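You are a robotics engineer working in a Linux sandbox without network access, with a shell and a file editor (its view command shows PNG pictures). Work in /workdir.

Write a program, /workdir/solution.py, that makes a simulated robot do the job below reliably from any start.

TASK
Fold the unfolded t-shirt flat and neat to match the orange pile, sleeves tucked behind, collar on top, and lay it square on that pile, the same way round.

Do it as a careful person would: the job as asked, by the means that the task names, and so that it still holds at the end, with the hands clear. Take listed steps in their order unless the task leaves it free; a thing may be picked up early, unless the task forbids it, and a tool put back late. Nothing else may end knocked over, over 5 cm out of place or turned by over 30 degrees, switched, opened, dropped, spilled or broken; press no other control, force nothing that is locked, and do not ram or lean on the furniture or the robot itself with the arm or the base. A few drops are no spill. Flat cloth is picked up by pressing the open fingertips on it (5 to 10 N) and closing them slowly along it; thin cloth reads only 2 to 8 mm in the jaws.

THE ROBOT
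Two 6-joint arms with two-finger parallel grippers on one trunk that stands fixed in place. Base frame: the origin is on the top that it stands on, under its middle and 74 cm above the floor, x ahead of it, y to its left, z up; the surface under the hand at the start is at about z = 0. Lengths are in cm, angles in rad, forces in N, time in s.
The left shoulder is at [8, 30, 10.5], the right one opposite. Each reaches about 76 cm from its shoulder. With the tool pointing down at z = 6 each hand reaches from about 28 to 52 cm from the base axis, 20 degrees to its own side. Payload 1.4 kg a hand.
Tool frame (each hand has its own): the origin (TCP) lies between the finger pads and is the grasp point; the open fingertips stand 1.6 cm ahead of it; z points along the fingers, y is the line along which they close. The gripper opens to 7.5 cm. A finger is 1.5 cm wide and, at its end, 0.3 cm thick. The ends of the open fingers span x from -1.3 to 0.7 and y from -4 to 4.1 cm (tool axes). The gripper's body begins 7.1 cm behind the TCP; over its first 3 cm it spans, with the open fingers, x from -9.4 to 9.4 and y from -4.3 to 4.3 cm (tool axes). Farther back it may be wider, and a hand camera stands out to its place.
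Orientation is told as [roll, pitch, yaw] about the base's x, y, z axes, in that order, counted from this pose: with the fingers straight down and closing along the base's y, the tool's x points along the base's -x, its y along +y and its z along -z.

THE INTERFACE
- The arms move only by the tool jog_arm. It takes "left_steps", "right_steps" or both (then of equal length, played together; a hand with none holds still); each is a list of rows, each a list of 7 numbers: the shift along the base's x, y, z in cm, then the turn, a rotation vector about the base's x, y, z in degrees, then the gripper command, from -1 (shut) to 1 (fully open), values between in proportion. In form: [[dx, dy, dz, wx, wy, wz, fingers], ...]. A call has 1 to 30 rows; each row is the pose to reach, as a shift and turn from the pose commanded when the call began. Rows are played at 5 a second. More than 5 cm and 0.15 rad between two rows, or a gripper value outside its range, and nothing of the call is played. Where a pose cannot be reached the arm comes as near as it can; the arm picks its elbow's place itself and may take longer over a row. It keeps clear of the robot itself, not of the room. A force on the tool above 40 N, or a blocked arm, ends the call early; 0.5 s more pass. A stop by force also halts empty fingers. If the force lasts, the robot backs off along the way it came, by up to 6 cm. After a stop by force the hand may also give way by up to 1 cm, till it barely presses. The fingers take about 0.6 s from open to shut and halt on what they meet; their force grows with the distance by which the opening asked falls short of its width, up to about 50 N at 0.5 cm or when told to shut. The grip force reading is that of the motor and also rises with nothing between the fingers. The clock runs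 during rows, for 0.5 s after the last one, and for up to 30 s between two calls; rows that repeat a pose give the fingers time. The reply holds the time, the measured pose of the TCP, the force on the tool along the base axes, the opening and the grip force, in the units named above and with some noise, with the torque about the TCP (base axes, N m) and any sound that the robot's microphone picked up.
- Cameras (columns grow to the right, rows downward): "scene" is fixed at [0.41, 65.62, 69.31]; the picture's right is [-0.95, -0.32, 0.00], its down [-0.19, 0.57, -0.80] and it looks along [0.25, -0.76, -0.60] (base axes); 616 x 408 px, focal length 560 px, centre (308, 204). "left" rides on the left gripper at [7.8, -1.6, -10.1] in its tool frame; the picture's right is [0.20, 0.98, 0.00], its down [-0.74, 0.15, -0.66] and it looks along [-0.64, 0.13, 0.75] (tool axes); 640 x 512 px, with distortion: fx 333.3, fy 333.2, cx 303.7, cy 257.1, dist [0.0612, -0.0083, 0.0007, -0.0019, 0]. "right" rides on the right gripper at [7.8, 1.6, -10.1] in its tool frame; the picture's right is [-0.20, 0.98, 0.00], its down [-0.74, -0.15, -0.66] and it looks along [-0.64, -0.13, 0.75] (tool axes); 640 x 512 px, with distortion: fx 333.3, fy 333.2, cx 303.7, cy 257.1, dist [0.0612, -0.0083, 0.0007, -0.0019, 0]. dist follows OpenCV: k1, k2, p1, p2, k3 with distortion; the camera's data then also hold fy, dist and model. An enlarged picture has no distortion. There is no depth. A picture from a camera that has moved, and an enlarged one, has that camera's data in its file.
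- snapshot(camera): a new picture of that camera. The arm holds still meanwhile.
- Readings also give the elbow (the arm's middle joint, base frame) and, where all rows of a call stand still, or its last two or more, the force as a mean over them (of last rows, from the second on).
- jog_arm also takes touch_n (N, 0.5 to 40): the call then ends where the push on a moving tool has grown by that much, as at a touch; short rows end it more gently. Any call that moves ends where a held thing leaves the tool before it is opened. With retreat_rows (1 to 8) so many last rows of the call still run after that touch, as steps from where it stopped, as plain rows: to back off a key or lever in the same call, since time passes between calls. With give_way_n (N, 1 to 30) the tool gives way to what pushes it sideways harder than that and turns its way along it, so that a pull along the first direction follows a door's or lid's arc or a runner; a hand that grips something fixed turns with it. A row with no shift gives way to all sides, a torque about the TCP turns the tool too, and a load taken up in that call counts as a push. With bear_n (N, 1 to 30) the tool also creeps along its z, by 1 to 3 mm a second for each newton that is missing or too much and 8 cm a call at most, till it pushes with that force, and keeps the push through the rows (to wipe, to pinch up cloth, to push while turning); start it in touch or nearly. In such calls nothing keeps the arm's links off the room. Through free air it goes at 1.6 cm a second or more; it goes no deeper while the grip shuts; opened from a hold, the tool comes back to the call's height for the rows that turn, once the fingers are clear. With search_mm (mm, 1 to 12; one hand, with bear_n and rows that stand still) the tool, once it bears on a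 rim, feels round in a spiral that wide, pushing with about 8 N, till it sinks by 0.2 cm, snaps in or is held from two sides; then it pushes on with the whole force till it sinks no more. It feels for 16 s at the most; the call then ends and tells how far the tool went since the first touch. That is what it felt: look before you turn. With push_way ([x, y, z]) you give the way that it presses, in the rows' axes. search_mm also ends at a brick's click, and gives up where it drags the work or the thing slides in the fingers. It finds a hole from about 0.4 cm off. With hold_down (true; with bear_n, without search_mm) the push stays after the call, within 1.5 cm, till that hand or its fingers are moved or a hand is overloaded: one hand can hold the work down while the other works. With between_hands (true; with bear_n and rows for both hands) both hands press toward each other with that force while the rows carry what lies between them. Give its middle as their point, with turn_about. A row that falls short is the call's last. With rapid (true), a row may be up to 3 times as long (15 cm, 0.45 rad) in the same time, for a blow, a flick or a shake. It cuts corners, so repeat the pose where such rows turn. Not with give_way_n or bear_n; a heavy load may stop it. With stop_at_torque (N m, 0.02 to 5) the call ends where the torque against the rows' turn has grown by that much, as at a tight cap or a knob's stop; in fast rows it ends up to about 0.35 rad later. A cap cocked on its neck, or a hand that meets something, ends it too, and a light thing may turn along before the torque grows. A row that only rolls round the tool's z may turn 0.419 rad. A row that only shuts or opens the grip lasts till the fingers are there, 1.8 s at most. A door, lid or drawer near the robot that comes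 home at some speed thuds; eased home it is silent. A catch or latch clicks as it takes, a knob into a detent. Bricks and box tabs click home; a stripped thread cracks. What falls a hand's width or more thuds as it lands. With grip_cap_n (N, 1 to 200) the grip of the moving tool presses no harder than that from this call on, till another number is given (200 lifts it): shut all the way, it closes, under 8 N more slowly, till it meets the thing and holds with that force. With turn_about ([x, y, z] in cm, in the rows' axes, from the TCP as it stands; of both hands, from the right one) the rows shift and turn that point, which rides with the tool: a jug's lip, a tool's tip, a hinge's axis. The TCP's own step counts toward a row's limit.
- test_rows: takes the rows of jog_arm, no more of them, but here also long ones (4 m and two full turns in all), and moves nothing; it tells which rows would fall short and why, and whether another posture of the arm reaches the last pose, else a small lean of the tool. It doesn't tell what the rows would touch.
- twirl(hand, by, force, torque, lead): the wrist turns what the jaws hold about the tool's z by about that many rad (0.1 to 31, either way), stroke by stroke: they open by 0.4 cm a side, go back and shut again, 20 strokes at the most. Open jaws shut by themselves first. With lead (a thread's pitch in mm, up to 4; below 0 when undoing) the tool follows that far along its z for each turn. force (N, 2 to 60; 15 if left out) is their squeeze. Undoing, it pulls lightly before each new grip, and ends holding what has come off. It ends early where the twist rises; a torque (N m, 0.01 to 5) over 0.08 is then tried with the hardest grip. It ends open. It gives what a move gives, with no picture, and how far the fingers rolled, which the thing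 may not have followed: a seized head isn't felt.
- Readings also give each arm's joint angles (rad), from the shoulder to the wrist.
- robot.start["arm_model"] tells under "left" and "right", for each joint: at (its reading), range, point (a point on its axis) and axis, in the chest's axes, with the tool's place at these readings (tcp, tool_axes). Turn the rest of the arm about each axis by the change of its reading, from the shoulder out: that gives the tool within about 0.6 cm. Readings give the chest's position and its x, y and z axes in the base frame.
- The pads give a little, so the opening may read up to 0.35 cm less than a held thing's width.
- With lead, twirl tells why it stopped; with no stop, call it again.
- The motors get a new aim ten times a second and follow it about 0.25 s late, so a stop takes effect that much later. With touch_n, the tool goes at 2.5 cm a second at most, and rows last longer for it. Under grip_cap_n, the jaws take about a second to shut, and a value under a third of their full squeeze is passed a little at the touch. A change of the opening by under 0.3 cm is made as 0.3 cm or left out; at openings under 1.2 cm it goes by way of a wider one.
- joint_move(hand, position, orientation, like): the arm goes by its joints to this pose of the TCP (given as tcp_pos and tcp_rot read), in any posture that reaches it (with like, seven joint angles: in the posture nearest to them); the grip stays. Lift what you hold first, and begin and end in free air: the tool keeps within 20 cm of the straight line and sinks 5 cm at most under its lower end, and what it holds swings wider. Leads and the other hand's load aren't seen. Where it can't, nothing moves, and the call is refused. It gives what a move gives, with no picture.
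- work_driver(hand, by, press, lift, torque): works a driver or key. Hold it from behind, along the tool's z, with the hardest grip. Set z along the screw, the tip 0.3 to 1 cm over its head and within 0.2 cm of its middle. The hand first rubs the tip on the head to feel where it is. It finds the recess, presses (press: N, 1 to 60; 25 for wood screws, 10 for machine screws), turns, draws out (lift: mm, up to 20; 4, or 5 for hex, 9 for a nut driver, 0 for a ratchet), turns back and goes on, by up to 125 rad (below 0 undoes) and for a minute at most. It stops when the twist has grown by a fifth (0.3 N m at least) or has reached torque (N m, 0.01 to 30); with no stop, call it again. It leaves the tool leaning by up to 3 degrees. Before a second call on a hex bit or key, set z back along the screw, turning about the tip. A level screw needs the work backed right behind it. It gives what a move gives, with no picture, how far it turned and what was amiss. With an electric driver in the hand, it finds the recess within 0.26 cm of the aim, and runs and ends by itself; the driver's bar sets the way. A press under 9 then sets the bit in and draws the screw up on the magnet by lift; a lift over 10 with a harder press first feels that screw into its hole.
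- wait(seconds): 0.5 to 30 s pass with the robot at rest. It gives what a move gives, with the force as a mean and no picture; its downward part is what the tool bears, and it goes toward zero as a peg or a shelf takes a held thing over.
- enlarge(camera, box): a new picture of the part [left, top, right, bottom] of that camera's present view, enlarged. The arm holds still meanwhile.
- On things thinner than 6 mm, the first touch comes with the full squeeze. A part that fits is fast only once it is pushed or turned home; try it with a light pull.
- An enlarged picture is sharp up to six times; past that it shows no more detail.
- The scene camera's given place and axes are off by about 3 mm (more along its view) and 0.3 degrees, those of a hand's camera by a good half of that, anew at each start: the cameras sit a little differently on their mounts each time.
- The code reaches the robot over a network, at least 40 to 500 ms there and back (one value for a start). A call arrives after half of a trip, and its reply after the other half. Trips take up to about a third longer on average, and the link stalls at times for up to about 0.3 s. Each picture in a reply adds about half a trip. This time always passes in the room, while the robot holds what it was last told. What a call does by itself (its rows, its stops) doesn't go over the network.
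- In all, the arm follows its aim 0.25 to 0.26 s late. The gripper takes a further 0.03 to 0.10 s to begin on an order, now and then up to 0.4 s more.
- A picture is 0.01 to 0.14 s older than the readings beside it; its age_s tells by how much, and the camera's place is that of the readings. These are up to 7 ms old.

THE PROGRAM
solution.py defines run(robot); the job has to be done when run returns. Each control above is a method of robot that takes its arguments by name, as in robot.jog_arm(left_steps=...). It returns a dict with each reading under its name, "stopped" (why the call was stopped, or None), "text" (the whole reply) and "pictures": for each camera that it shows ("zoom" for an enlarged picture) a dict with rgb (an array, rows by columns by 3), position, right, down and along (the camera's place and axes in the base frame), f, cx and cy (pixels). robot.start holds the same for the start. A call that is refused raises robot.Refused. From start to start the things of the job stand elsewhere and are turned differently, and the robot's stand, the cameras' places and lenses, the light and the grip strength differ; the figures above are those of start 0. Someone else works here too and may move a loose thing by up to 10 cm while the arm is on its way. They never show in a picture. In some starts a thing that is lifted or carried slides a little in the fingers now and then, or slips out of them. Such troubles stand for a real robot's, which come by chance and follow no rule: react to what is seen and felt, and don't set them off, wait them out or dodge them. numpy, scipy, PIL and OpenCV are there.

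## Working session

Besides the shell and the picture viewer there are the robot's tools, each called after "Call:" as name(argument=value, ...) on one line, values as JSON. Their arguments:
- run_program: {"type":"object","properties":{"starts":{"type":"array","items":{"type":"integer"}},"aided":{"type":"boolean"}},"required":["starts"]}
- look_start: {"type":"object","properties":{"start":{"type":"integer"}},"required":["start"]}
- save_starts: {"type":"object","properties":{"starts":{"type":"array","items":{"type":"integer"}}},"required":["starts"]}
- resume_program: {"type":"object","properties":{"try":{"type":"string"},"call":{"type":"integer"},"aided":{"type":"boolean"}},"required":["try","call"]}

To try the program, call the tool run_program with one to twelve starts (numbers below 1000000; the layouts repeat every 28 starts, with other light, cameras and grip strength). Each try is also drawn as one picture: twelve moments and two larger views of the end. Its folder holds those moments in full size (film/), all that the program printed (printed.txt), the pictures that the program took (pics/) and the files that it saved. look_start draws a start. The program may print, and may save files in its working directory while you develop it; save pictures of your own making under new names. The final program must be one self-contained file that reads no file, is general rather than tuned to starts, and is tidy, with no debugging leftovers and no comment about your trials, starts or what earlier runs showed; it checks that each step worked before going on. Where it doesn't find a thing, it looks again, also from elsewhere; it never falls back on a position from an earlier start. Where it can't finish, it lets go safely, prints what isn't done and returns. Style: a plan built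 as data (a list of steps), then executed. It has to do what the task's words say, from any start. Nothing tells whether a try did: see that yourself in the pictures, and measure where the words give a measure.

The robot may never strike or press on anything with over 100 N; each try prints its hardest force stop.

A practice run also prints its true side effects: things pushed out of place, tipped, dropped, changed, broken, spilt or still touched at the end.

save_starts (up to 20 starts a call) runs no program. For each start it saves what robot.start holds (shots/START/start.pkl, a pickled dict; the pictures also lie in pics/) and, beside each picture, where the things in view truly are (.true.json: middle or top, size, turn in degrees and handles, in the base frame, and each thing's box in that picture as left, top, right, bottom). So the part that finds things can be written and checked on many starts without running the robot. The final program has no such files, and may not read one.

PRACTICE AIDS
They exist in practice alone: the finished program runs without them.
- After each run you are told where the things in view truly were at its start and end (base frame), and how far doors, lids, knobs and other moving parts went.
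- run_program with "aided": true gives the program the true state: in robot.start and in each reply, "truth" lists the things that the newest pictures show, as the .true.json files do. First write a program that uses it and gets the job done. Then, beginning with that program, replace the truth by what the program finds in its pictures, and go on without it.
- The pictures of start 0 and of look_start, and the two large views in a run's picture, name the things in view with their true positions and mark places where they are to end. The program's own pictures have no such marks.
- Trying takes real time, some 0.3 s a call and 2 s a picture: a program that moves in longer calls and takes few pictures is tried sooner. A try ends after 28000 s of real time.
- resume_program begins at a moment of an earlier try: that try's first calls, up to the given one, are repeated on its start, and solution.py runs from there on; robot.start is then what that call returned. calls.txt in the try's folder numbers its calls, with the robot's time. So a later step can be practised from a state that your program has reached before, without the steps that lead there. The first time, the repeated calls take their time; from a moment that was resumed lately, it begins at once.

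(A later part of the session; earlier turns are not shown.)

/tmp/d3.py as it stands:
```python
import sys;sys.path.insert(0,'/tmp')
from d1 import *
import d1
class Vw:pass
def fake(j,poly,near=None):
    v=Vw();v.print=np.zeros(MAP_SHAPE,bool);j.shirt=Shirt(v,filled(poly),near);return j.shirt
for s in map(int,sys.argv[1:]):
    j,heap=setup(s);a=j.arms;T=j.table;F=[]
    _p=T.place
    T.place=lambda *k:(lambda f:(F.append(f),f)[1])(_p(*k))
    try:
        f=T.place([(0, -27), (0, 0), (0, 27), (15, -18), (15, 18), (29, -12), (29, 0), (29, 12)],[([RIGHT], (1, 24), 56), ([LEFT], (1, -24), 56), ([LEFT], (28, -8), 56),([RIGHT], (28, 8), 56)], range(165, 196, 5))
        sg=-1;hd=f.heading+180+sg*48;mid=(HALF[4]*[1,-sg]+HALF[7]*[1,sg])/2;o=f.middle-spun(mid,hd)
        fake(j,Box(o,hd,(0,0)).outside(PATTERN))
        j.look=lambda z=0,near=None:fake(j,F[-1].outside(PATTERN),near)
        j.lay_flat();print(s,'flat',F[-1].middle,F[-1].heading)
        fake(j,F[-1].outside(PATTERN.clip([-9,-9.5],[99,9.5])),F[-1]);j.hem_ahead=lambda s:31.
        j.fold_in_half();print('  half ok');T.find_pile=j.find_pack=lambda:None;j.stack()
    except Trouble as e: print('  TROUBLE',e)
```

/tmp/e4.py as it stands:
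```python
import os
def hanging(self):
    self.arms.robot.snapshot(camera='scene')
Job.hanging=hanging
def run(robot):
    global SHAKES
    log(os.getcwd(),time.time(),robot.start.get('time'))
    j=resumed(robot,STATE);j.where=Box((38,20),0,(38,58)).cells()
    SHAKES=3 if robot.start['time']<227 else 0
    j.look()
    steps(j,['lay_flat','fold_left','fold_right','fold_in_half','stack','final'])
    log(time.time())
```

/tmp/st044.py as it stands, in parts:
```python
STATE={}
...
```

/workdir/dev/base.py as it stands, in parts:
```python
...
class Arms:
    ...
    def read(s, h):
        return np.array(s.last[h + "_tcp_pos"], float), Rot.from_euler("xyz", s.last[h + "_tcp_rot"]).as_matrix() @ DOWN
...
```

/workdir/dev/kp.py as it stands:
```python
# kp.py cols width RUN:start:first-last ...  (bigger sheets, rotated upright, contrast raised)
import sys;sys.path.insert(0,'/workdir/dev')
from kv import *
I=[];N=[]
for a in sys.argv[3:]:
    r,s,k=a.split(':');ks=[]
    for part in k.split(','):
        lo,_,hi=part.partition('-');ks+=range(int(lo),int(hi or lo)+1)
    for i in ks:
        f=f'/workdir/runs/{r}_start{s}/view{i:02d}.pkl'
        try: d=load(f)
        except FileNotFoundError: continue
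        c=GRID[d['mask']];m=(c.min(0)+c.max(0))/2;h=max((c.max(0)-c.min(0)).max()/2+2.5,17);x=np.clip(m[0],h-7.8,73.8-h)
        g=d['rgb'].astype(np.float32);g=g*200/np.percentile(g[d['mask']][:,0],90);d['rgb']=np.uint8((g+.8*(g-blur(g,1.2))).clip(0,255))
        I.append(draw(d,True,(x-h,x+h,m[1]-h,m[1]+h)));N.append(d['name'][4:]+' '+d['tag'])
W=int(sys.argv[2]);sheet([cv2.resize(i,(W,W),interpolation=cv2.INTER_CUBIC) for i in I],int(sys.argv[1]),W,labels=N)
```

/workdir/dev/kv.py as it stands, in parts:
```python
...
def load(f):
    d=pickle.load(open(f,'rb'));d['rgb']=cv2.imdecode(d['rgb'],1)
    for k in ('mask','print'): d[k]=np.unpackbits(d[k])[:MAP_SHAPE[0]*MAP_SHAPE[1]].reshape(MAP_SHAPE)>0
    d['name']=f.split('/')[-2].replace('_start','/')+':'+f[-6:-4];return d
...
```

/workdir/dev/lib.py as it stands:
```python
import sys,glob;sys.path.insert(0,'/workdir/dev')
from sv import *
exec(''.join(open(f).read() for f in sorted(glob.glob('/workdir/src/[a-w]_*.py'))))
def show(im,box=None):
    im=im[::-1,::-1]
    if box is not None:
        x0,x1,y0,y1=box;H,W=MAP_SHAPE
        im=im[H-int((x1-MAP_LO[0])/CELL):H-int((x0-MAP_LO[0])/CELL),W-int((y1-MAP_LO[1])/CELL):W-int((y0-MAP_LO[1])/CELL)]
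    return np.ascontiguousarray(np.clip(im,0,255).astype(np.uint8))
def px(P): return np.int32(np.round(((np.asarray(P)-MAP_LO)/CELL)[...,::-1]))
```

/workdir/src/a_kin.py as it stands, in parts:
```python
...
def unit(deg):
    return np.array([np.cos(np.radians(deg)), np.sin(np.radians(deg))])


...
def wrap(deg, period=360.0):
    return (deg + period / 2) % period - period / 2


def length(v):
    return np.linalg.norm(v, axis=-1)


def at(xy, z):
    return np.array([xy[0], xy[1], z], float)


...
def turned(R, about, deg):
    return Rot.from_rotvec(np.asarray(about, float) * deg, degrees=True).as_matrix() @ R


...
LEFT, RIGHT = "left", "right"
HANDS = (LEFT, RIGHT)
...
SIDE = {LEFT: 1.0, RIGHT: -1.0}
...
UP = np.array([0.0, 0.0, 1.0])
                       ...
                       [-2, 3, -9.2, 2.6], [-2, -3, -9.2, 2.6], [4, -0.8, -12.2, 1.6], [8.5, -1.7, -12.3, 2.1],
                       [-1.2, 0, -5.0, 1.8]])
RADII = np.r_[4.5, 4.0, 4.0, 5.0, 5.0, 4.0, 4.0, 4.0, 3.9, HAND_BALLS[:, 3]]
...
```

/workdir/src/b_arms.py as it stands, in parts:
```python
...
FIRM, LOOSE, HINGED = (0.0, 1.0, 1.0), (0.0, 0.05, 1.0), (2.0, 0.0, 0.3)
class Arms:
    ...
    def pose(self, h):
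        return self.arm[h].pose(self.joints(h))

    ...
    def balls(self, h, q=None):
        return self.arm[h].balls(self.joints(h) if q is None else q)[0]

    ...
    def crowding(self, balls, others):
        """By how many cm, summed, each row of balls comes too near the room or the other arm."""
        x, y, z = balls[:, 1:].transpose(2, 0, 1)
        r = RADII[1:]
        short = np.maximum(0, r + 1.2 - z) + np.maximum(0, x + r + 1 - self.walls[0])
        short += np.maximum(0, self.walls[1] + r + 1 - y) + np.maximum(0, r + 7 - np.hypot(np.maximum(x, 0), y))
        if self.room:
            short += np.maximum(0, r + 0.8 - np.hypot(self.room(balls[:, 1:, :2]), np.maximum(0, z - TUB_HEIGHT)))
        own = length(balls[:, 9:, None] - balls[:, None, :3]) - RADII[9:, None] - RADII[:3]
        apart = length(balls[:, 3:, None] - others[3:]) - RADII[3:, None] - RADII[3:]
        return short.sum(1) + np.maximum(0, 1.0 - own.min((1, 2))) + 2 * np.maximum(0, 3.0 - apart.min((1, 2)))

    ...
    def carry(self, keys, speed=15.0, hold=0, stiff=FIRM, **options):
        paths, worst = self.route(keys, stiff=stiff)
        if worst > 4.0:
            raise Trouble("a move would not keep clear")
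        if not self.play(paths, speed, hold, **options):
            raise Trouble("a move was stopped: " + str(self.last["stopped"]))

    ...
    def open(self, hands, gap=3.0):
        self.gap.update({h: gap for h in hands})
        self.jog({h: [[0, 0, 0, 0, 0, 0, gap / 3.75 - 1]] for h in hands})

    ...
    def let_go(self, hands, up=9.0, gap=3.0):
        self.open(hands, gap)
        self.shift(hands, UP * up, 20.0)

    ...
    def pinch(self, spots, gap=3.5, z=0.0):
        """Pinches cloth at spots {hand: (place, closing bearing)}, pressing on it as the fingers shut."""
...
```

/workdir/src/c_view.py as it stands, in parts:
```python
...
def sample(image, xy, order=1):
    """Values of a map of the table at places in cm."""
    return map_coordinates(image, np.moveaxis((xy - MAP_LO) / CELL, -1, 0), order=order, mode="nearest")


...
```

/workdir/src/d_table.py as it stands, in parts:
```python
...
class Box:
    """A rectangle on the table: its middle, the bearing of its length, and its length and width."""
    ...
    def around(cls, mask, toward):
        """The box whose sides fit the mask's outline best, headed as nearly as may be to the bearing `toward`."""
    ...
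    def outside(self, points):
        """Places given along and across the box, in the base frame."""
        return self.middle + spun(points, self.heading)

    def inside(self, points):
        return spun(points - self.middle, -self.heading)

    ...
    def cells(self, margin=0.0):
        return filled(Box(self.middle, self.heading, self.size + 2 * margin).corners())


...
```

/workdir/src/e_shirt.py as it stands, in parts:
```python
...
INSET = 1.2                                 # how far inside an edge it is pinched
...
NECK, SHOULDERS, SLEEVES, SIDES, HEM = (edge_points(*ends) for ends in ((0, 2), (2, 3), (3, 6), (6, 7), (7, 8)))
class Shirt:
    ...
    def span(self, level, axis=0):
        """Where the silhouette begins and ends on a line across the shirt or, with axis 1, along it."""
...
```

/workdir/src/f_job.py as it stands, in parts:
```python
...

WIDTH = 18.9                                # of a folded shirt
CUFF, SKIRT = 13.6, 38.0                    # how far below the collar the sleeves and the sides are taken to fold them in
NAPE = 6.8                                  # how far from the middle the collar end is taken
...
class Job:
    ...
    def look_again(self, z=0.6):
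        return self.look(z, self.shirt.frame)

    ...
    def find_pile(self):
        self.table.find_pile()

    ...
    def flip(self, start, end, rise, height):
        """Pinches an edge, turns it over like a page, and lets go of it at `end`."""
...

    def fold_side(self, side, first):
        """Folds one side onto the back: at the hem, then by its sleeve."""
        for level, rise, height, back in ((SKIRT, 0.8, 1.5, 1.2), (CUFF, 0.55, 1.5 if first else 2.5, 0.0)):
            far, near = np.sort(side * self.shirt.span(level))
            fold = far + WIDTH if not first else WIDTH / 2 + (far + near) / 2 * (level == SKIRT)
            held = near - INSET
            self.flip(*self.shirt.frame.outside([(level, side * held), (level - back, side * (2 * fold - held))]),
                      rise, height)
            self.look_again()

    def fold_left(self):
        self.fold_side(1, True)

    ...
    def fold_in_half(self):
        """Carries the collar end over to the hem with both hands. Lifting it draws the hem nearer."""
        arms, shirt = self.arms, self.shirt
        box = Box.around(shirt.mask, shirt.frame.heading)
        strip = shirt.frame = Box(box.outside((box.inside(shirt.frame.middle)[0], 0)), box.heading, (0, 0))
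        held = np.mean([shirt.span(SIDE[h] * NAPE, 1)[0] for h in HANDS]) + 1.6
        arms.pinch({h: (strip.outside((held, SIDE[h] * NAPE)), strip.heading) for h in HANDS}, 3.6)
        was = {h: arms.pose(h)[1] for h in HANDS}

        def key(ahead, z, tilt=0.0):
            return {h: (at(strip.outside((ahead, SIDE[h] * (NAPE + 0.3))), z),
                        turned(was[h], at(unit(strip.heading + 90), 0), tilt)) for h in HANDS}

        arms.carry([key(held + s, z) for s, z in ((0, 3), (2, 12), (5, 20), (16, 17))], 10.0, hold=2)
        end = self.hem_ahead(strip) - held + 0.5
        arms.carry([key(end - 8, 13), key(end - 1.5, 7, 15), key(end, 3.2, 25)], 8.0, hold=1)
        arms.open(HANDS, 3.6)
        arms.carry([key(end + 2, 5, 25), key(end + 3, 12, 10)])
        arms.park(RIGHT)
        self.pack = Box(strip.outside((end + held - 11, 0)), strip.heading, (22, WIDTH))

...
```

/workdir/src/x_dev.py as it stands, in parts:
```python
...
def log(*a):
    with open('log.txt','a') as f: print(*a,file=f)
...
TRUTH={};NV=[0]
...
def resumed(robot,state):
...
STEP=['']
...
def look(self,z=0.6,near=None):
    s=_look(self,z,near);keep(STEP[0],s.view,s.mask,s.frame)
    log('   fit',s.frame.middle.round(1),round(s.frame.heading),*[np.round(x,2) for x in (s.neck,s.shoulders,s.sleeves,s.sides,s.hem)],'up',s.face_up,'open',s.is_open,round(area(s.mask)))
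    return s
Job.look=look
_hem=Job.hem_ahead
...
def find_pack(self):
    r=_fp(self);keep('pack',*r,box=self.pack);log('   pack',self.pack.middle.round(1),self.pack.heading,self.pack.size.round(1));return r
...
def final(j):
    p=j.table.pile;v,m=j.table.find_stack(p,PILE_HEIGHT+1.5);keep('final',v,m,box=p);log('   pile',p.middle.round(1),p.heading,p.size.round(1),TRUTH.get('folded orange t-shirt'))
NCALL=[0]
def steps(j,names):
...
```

View /tmp/m.png

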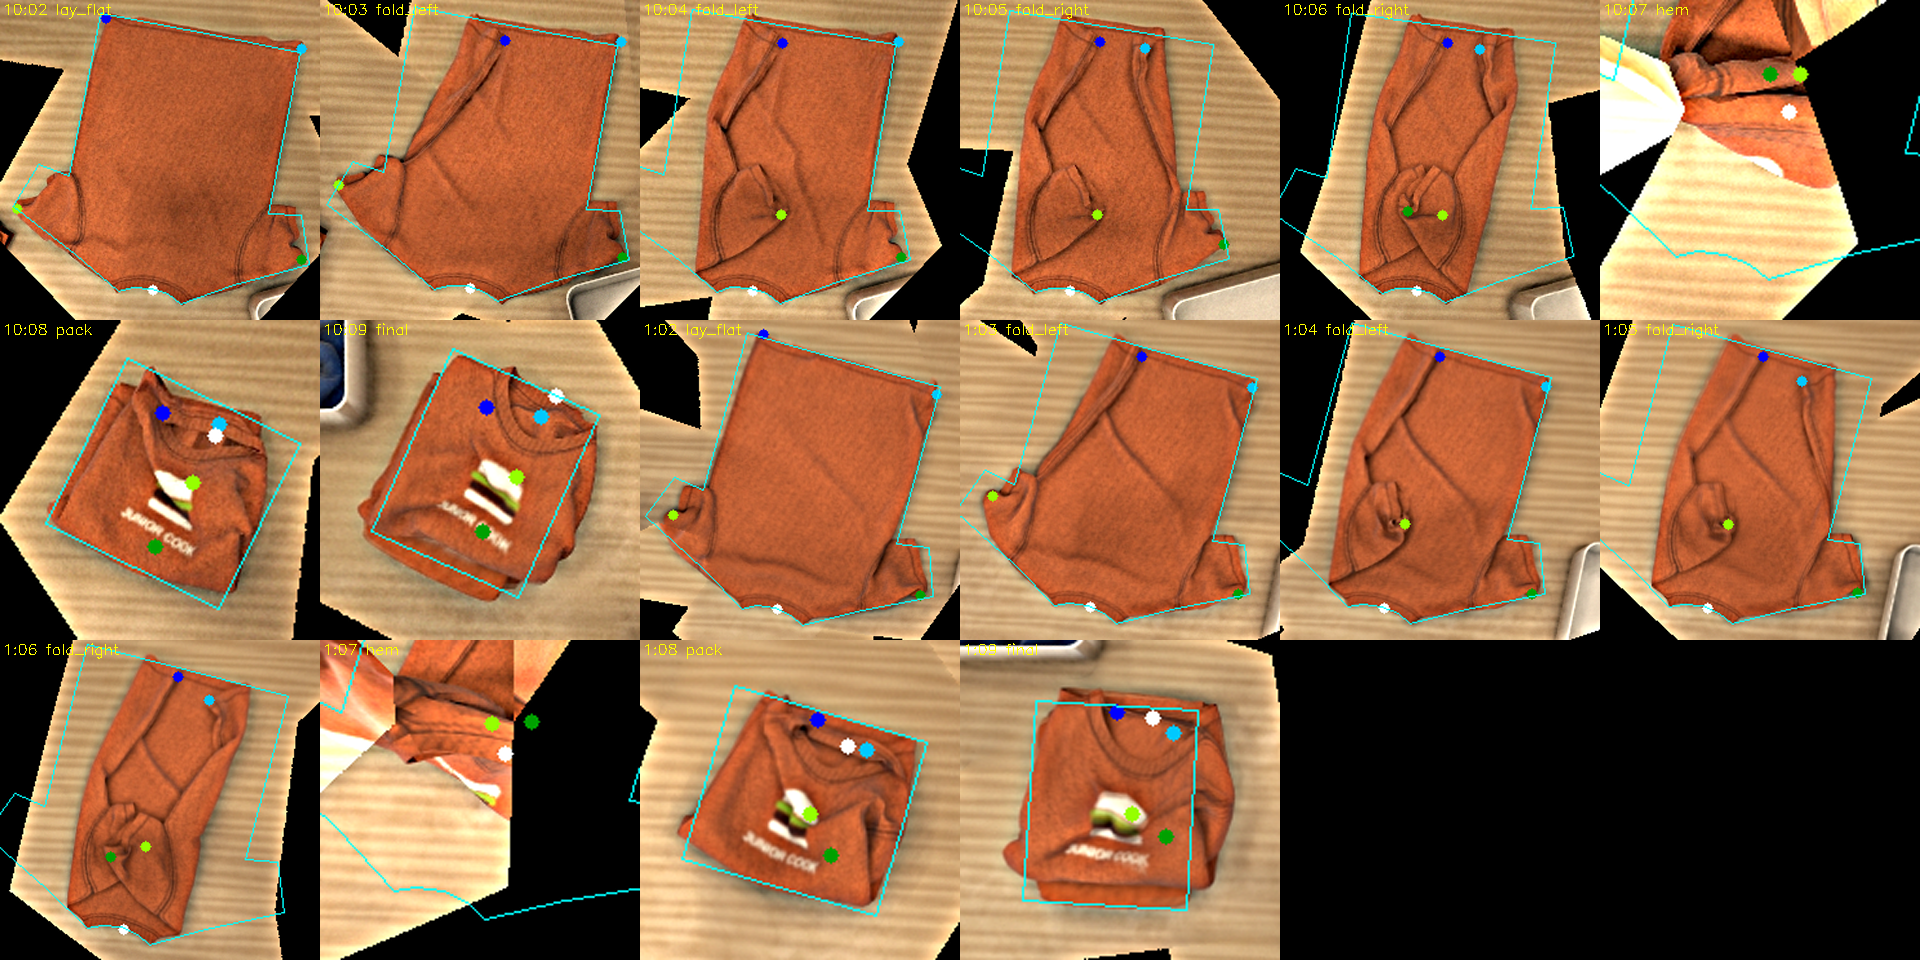

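```bash
cd /workdir
sed -n '/STEP stack/,$p' runs/045_start10/log.txt | grep "^t=" | tail -9 | cut -c1-200 | sed 's/real [0-9/.]* //'; python3 - <<'E'
import sys;sys.path.insert(0,'/workdir/dev')
from kv import *
for f in sorted(glob.glob('/workdir/runs/044_start5/view*.pkl')):
    d=load(f);print(d['name'],d['tag'],d['truth']['laundry tub']['centre'],d['truth']['laundry tub']['size'])
E
sed -n '/STEP fold_right/,/STEP fold_in/p' runs/044_start5/log.txt | grep "^t=" | head -9 | cut -c1-200 | sed 's/real [0-9/.]* //'; ls runs/045_start10/pics | grep png | tr '\n' ' '
```

```text
t=447.1 l tip [42.  25.7 21. ] err [ 0.  -0.1  0.3] q [-0.27  0.22  1.19  1.37  0.27 -0.04] F [2.6, 0.2, 2.1] gap 4.5 0.0
t=451.1 l tip [48.4 34.   8.7] err [-0.   0.2  0. ] q [0.18 0.46 1.35 1.25 0.01 1.79] F [3.3, 0.3, 1.7] gap 4.5 0.0
t=452.6 l tip [48.3 33.5  1.7] err [-0.  -0.2  0.1] q [0.16 0.55 1.5  1.07 0.03 1.79] F [-2.8, -0.5, -1.0] gap 4.5 0.0
t=459.8 l tip [48.6 33.4  0.5] err [ 0.2 -0.1 -1.2] q [0.16 0.56 1.53 1.02 0.01 1.79] F [1.8, 0.2, 9.6] gap 0.66 21.1
t=466.5 l tip [24.7 72.8  5.6] err [-0.2  0.  -0.4] q [1.22 0.81 0.9  1.31 0.05 0.78] F [-1.5, -5.4, -2.1] gap 0.66 20.0
t=467.5 l tip [24.7 73.   5.6] err [-0.   0.2 -0. ] q [1.22 0.81 0.9  1.31 0.05 0.78] F [-0.3, 0.2, 0.6] gap 4.47 0.1
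t=468.8 l tip [24.7 73.  14.5] err [-0.  -0.  -0.1] q [1.21 0.71 0.7  1.46 0.09 0.79] F [1.1, 4.3, 1.0] gap 4.47 0.1
t=472.1 l tip [20.2 58.3 39.5] err [-0.  0.  0.] q [ 1.39 -0.22  1.14  1.46 -0.22  1.88] F [0.7, 0.4, -2.0] gap 1.26 0.0
t=474.4 l tip [15.8 65.1 43. ] err [-0.1 -0.  -0.1] q [ 1.7   0.02  0.88  1.42 -0.58  1.59] F [0.2, 0.4, -0.3] gap 1.26 0.0
044/5:01 take_out [21.8, -21.4, 3.5] [28.0, 16.6, 7.0]
044/5:02 draw_out [21.8, -21.4, 3.5] [28.0, 16.6, 7.0]
044/5:03 draw_out [21.8, -21.4, 3.5] [28.0, 16.6, 7.0]
044/5:04 spread [21.8, -21.4, 3.5] [28.0, 16.6, 7.0]
044/5:05 lay_flat [21.8, -21.4, 3.5] [28.0, 16.6, 7.0]
044/5:06 fold_left [21.8, -21.4, 3.5] [28.0, 16.6, 7.0]
044/5:07 fold_left [21.8, -21.4, 3.5] [28.0, 16.6, 7.0]
044/5:08 fold_right [23.0, -26.3, 3.5] [28.0, 16.6, 7.0]
044/5:09 fold_right [23.0, -26.3, 3.5] [28.0, 16.6, 7.0]
044/5:10 hem [23.0, -26.3, 3.5] [28.0, 16.6, 7.0]
t=352.0 l tip [21.  -6.   8.1] err [ 0.2 -0.1 -0.1] q [-1.19  0.18  1.8   0.73  0.1   0.29] F [0.9, -3.1, 2.1] gap 2.99 0.2
t=353.4 l tip [20.9 -6.1  1.2] err [ 0.1 -0.3 -0. ] q [-1.18  0.29  1.92  0.54  0.09  0.3 ] F [-1.2, 1.9, -0.3] gap 2.99 0.0
t=356.2 l tip [21.3 -6.2  1. ] err [ 0.3 -0.1 -0.2] q [-1.18  0.3   1.93  0.52  0.1   0.28] F [-0.7, 2.1, 8.5] gap 0.2 53.6
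t=360.4 l tip [34.9 14.5  1.9] err [-0.5  0.2 -0.6] q [-0.1   0.34  2.    0.75 -0.89 -0.56] F [-4.0, -1.6, -0.7] gap 0.17 54.5
t=361.4 l tip [34.7 14.1  2.3] err [-0.2 -0.3  0.3] q [-0.1   0.34  2.    0.76 -0.91 -0.56] F [0.1, 0.5, 2.1] gap 3.47 0.1
t=362.6 l tip [36.5 16.9  9.9] err [ 0.   0.4 -0.4] q [-0.02  0.26  1.78  1.08 -0.91 -0.64] F [-4.4, -2.4, -0.9] gap 3.47 0.1
t=367.1 l tip [34.5 13.5 43.8] err [ 0.2 -0.   0.1] q [-0.23 -0.13  0.98  1.45 -0.34  1.96] F [1.0, 0.6, 1.4] gap 1.29 0.1
t=374.3 l tip [35.  20.6 26.5] err [0.  0.1 0.1] q [-0.65 -0.1   1.46  1.44  0.34 -1.22] F [1.7, -0.3, 1.2] gap 1.29 0.1
t=378.2 l tip [32.  36.1 21.9] err [ 0.1  0.1 -0.1] q [ 0.23 -0.05  1.44  1.48 -0.08 -0.21] F [-0.7, -1.1, -3.1] gap 1.29 0.0
104_left.png 109_left.png 111_left.png 113_left.png 122_scene.png 129_left.png 132_left.png 142_left.png 144_left.png 146_left.png 155_left.png 157_left.png 166_left.png 168_left.png 178_left.png 180_left.png 187_left.png 188_right.png 194_left.png 198_left.png 208_left.png 210_left.png 
```

View /workdir/runs/045_start10/film.png

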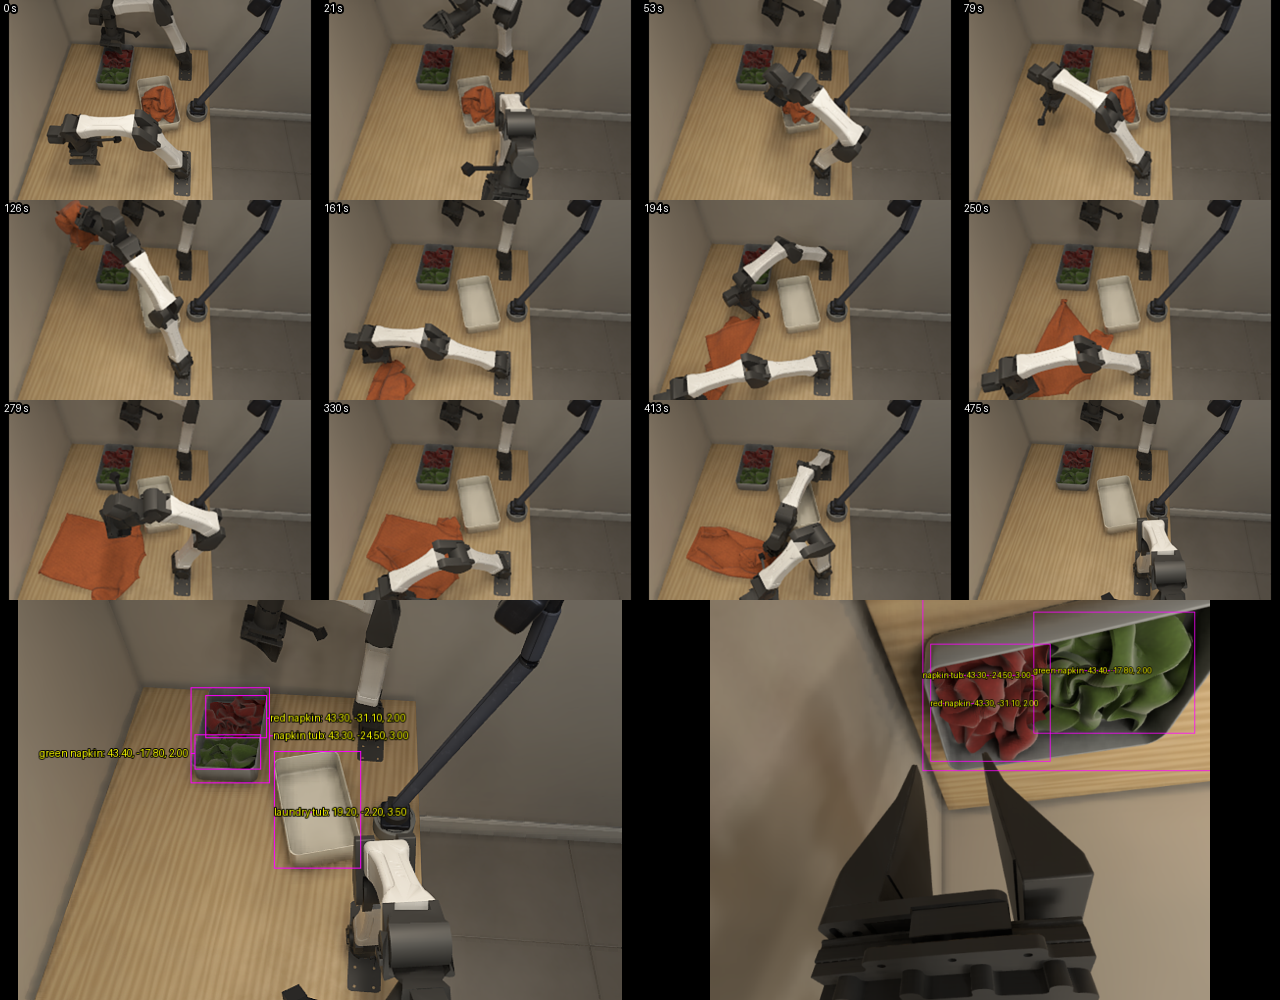

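```bash
cd /workdir; python3 - <<'E'
p='/workdir/src/a_kin.py';s=open(p).read()
s=s.replace("[-1.2, 0, -5.0, 1.8]])","[-1.2, 1.7, -6.0, 1.9], [-1.2, -1.7, -6.0, 1.9]])")
open(p,'w').write(s)
p='/workdir/src/b_arms.py';s=open(p).read()
s=s.replace("apart = length(balls[:, 3:, None] - others[3:]) - RADII[3:, None] - RADII[3:]","apart = length(balls[:, :, None] - others) - RADII[:, None] - RADII")
open(p,'w').write(s)
p='/workdir/src/f_job.py';s=open(p).read()
a=s.index("    def fold_side(self");b=s.index("    def fold_left(self")
s=s[:a]+'''    def fold_edge(self, side, first, level, rise, height, ahead=0.0):
        """Folds the edge in at one level of the shirt: the first side by the shirt's middle, the second by the first."""
        frame = self.shirt.frame
        far, near = np.sort(side * self.shirt.span(level))
        fold = far + WIDTH if not first else WIDTH / 2 + (far + near) / 2 * (level > ARMPIT)
        held = near - INSET
        while held > near - 5 and sample(self.table.clearance, frame.outside([(level, side * held)])) < 4.5:
            held -= 0.3
        self.flip(*frame.outside([(level, side * held), (level + ahead, side * (2 * fold - held))]), rise, height)
        self.look_again()

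    def fold_side(self, side, first):
        """Folds one side onto the back: at the hem, then by its sleeve."""
        self.fold_edge(side, first, SKIRT, 0.8, 1.5)
        self.fold_edge(side, first, CUFF, 0.55, 1.5 if first else 2.5, -1.8)

'''+s[b:]
s=s.replace("CUFF, SKIRT = 13.6, 38.0","CUFF, ARMPIT, SKIRT = 14.5, 19.0, 38.5").replace("WIDTH = 18.9 ","WIDTH = 18.4 ")
s=s.replace('''        def key(ahead, z, tilt=0.0):
            return {h: (at(strip.outside((ahead, SIDE[h] * (NAPE + 0.3))), z),
                        turned(was[h], at(unit(strip.heading + 90), 0), tilt)) for h in HANDS}
''','''        def key(ahead, z):
            return {h: (at(strip.outside((ahead, SIDE[h] * (NAPE + 0.6))), z), was[h]) for h in HANDS}
''')
s=s.replace('''- held + 0.5
        arms.carry([key(end - 8, 13), key(end - 1.5, 7, 15), key(end, 3.2, 25)], 8.0, hold=1)
        arms.open(HANDS, 3.6)
        arms.carry([key(end + 2, 5, 25), key(end + 3, 12, 10)])''','''- held + 3.0
        arms.carry([key(end - 10, 13), key(end - 2.5, 7), key(end, 2.5)], 8.0, hold=1, stiff=HINGED)
        arms.open(HANDS, 3.0)
        arms.carry([key(end + 3.5, 3), key(end + 3, 12)], 10.0, stiff=HINGED)''')
s=s.replace("(16, 17))], 10.0, hold=2)","(16, 17))], 10.0, 2, HINGED)")
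s+='''
    def stack2(self):
        arms = self.arms
        self.table.find_pile()
        self.find_pack()
        pack, pile = self.pack, self.table.pile
        spot = np.array([2.0 - pack.size[0] / 2, 0])
        start, goal, turn = pack.outside(spot), pile.outside(spot), wrap(pile.heading - pack.heading)
        arms.pinch({LEFT: (start, pack.heading, (goal, pile.heading))}, 4.5, 0.5)
        R = arms.pose(LEFT)[1]
        key = lambda box, ahead, z, t: {LEFT: (at(box.outside(spot + (ahead, 0)), z), turned(R, UP, turn * t))}
        arms.carry([key(pack, 2, 8, 0), key(pack, 10, 18, 0), key(pack, 12, 28, 0.2), key(pile, 22, 28, 1)], 12.0, 4, HINGED)
        arms.carry([key(pile, 22, 23, 1), key(pile, 12, 18, 1), key(pile, 4, 12, 1), key(pile, 0, 6, 1)], 9.0, 1, HINGED)
        arms.let_go([LEFT], gap=4.5)
'''
open(p,'w').write(s)
p='/workdir/src/x_dev.py';s=open(p).read()
s=s.replace("    return s\nJob.look=look","    if STEP[0].startswith('fold_r'): log('   spans',np.array([s.span(l) for l in range(4,42,4)]).T.round(1).tolist())\n    return s\nJob.look=look")
s=s.replace("log('   pile',p.middle.round(1),p.heading,p.size.round(1),TRUTH.get('folded orange t-shirt'))","b=Box.around(m,p.heading);log('   pile',p.middle.round(1),round(p.heading),p.size.round(1),'union',p.inside(b.middle).round(1),round(b.heading-p.heading),b.size.round(1))")
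open(p,'w').write(s)
E
cat > /tmp/e4.py <<'E'
def run(robot):
    j=resumed(robot,STATE);j.where=Box((38,20),0,(38,58)).cells()
    j.look()
    steps(j,['lay_flat','fold_left','fold_right','fold_in_half','stack2','final'])
E
cat /tmp/st044.py /tmp/e4.py | ./mk.sh; sed -i 's/j.stack()/j.stack2()/' /tmp/d3.py; python3 /tmp/d3.py 10 5 0 2>&1 | sed 's/array//g' | cut -c1-200
```

```text
10 flat [22. 26.] -5
  half ok
5 flat [19. 20.] -35
  half ok
   route 2.2 {'left': (([30., 41.,  2.]), ([ 0.7, -0.2,  2.5,  0.5, -0.7, -0.8])), 'right': (([27., 12.,  2.]), ([1.1, 0.8, 1.1, 1.1, 0.2, 0.8]))}
0 flat [22. 27.] -5
  half ok
```

Call:
resume_program(try="044_start10", call=81, aided=true)

```text
start 10: the program ran to its end; ended at 476 s after 92 calls; force stops 0; side effects: none; picture: runs/047_start10/film.png
truly, at the start (base frame, cm): orange t-shirt middle [18.8, -2.4, 3.9], its own corners (two of the hem, then the upper outer ends) [[19.4, 3.1, 0.5], [20.7, -3.4, 0.6], [23.0, -10.0, 0.5], [13.0, 3.1, 0.5]], the middle of its top edge [20.7, -7.6, 4.5], 17% lying open; red napkin middle [43.3, -31.1, 2.0], its own corners [[35.5, -36.4, 2.3], [51.3, -37.0, 0.7], [51.2, -24.7, 0.5], [35.8, -24.8, 1.0]], 24% lying open; napkin tub middle [43.3, -24.5, 3.0], turned -90.0 degrees; green napkin middle [43.4, -17.8, 2.0], its own corners [[36.3, -26.6, 0.6], [50.9, -25.8, 0.6], [51.2, -12.2, 0.7], [35.4, -12.8, 0.5]], 27% lying open; laundry tub middle [19.2, -2.2, 3.5], turned -75.0 degrees
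truly, at the end (base frame, cm): orange t-shirt middle [29.6, 61.8, 5.9], its own corners (two of the hem, then the upper outer ends) [[40.6, 57.5, 5.7], [33.6, 55.8, 5.8], [26.2, 60.8, 5.9], [36.8, 65.7, 4.3]], the middle of its top edge [37.7, 56.4, 5.5], 28% lying open; red napkin middle [43.3, -31.1, 2.0], its own corners [[35.5, -36.4, 2.3], [51.3, -37.0, 0.7], [51.2, -24.7, 0.5], [35.8, -24.8, 1.0]], 24% lying open; napkin tub middle [43.3, -24.5, 3.0], turned -90.0 degrees; green napkin middle [43.4, -17.8, 2.0], its own corners [[36.3, -26.6, 0.6], [50.9, -25.8, 0.6], [51.2, -12.2, 0.7], [35.4, -12.8, 0.5]], 27% lying open; laundry tub middle [19.2, -2.2, 3.5], turned -75.0 degrees; folded orange t-shirt middle [28.4, 61.7, 3.1], turned -112.0 degrees
```

```bash
cd /workdir; grep "pack\|   hem\|pile\|spans\|TROUB" runs/047_start10/log.txt | grep -v KEEP | cut -c1-200; grep KEEP runs/047_start10/log.txt | grep -o "top_z.*" | tr '\n' ' '; python3 dev/kp.py 4 400 047:10:2-12
```

```text
   spans [[-12.0, -16.0, -18.7, -18.0, -15.0, -10.9, -10.2, -9.1, -8.0, -6.9], [9.7, 9.7, 9.6, 9.6, 10.1, 10.2, 10.2, 9.9, 10.0, 10.3]]
   spans [[-10.1, -10.6, -10.8, -10.7, -10.7, -10.7, -10.5, -9.9, -9.0, -7.9], [9.8, 9.8, 9.7, 9.6, 9.7, 9.7, 9.6, 9.2, 8.8, 9.0]]
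   hem 37.19999999999996
   pack [56.7 21.6] 1.2251135581035157 [21.4 22.2]
   pile [28.4 62.4] -24 [21.2 17.2] union [1.  1.1] 2 [23.5 20.5]
top_z': 4.3} top_z': 3.1} top_z': 3.0} top_z': 3.9} top_z': 3.9} top_z': 3.9} top_z': 17.2} top_z': 6.7} top_z': 10.3} 
```

View /tmp/m.png

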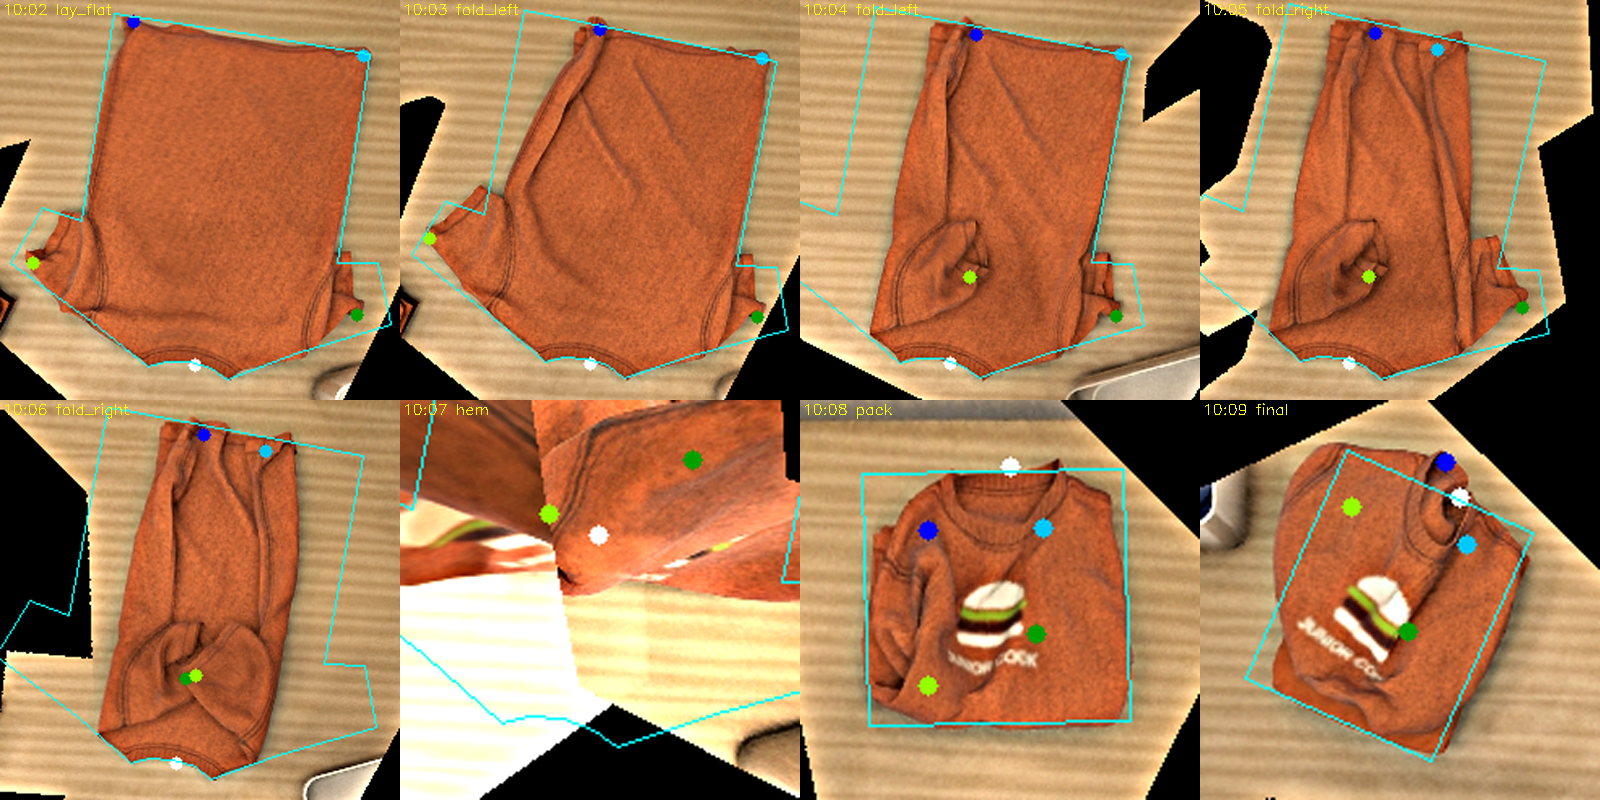

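```bash
cd /workdir && ls && wc -l src/*.py
```

```text
dev
kin.py
mk.sh
montage.py
pics
runs
shots
solution.py
src
start0
  135 src/a_kin.py
  231 src/b_arms.py
  250 src/c_view.py
  172 src/d_table.py
   91 src/e_shirt.py
  266 src/f_job.py
   82 src/x_dev.py
 1227 total
```

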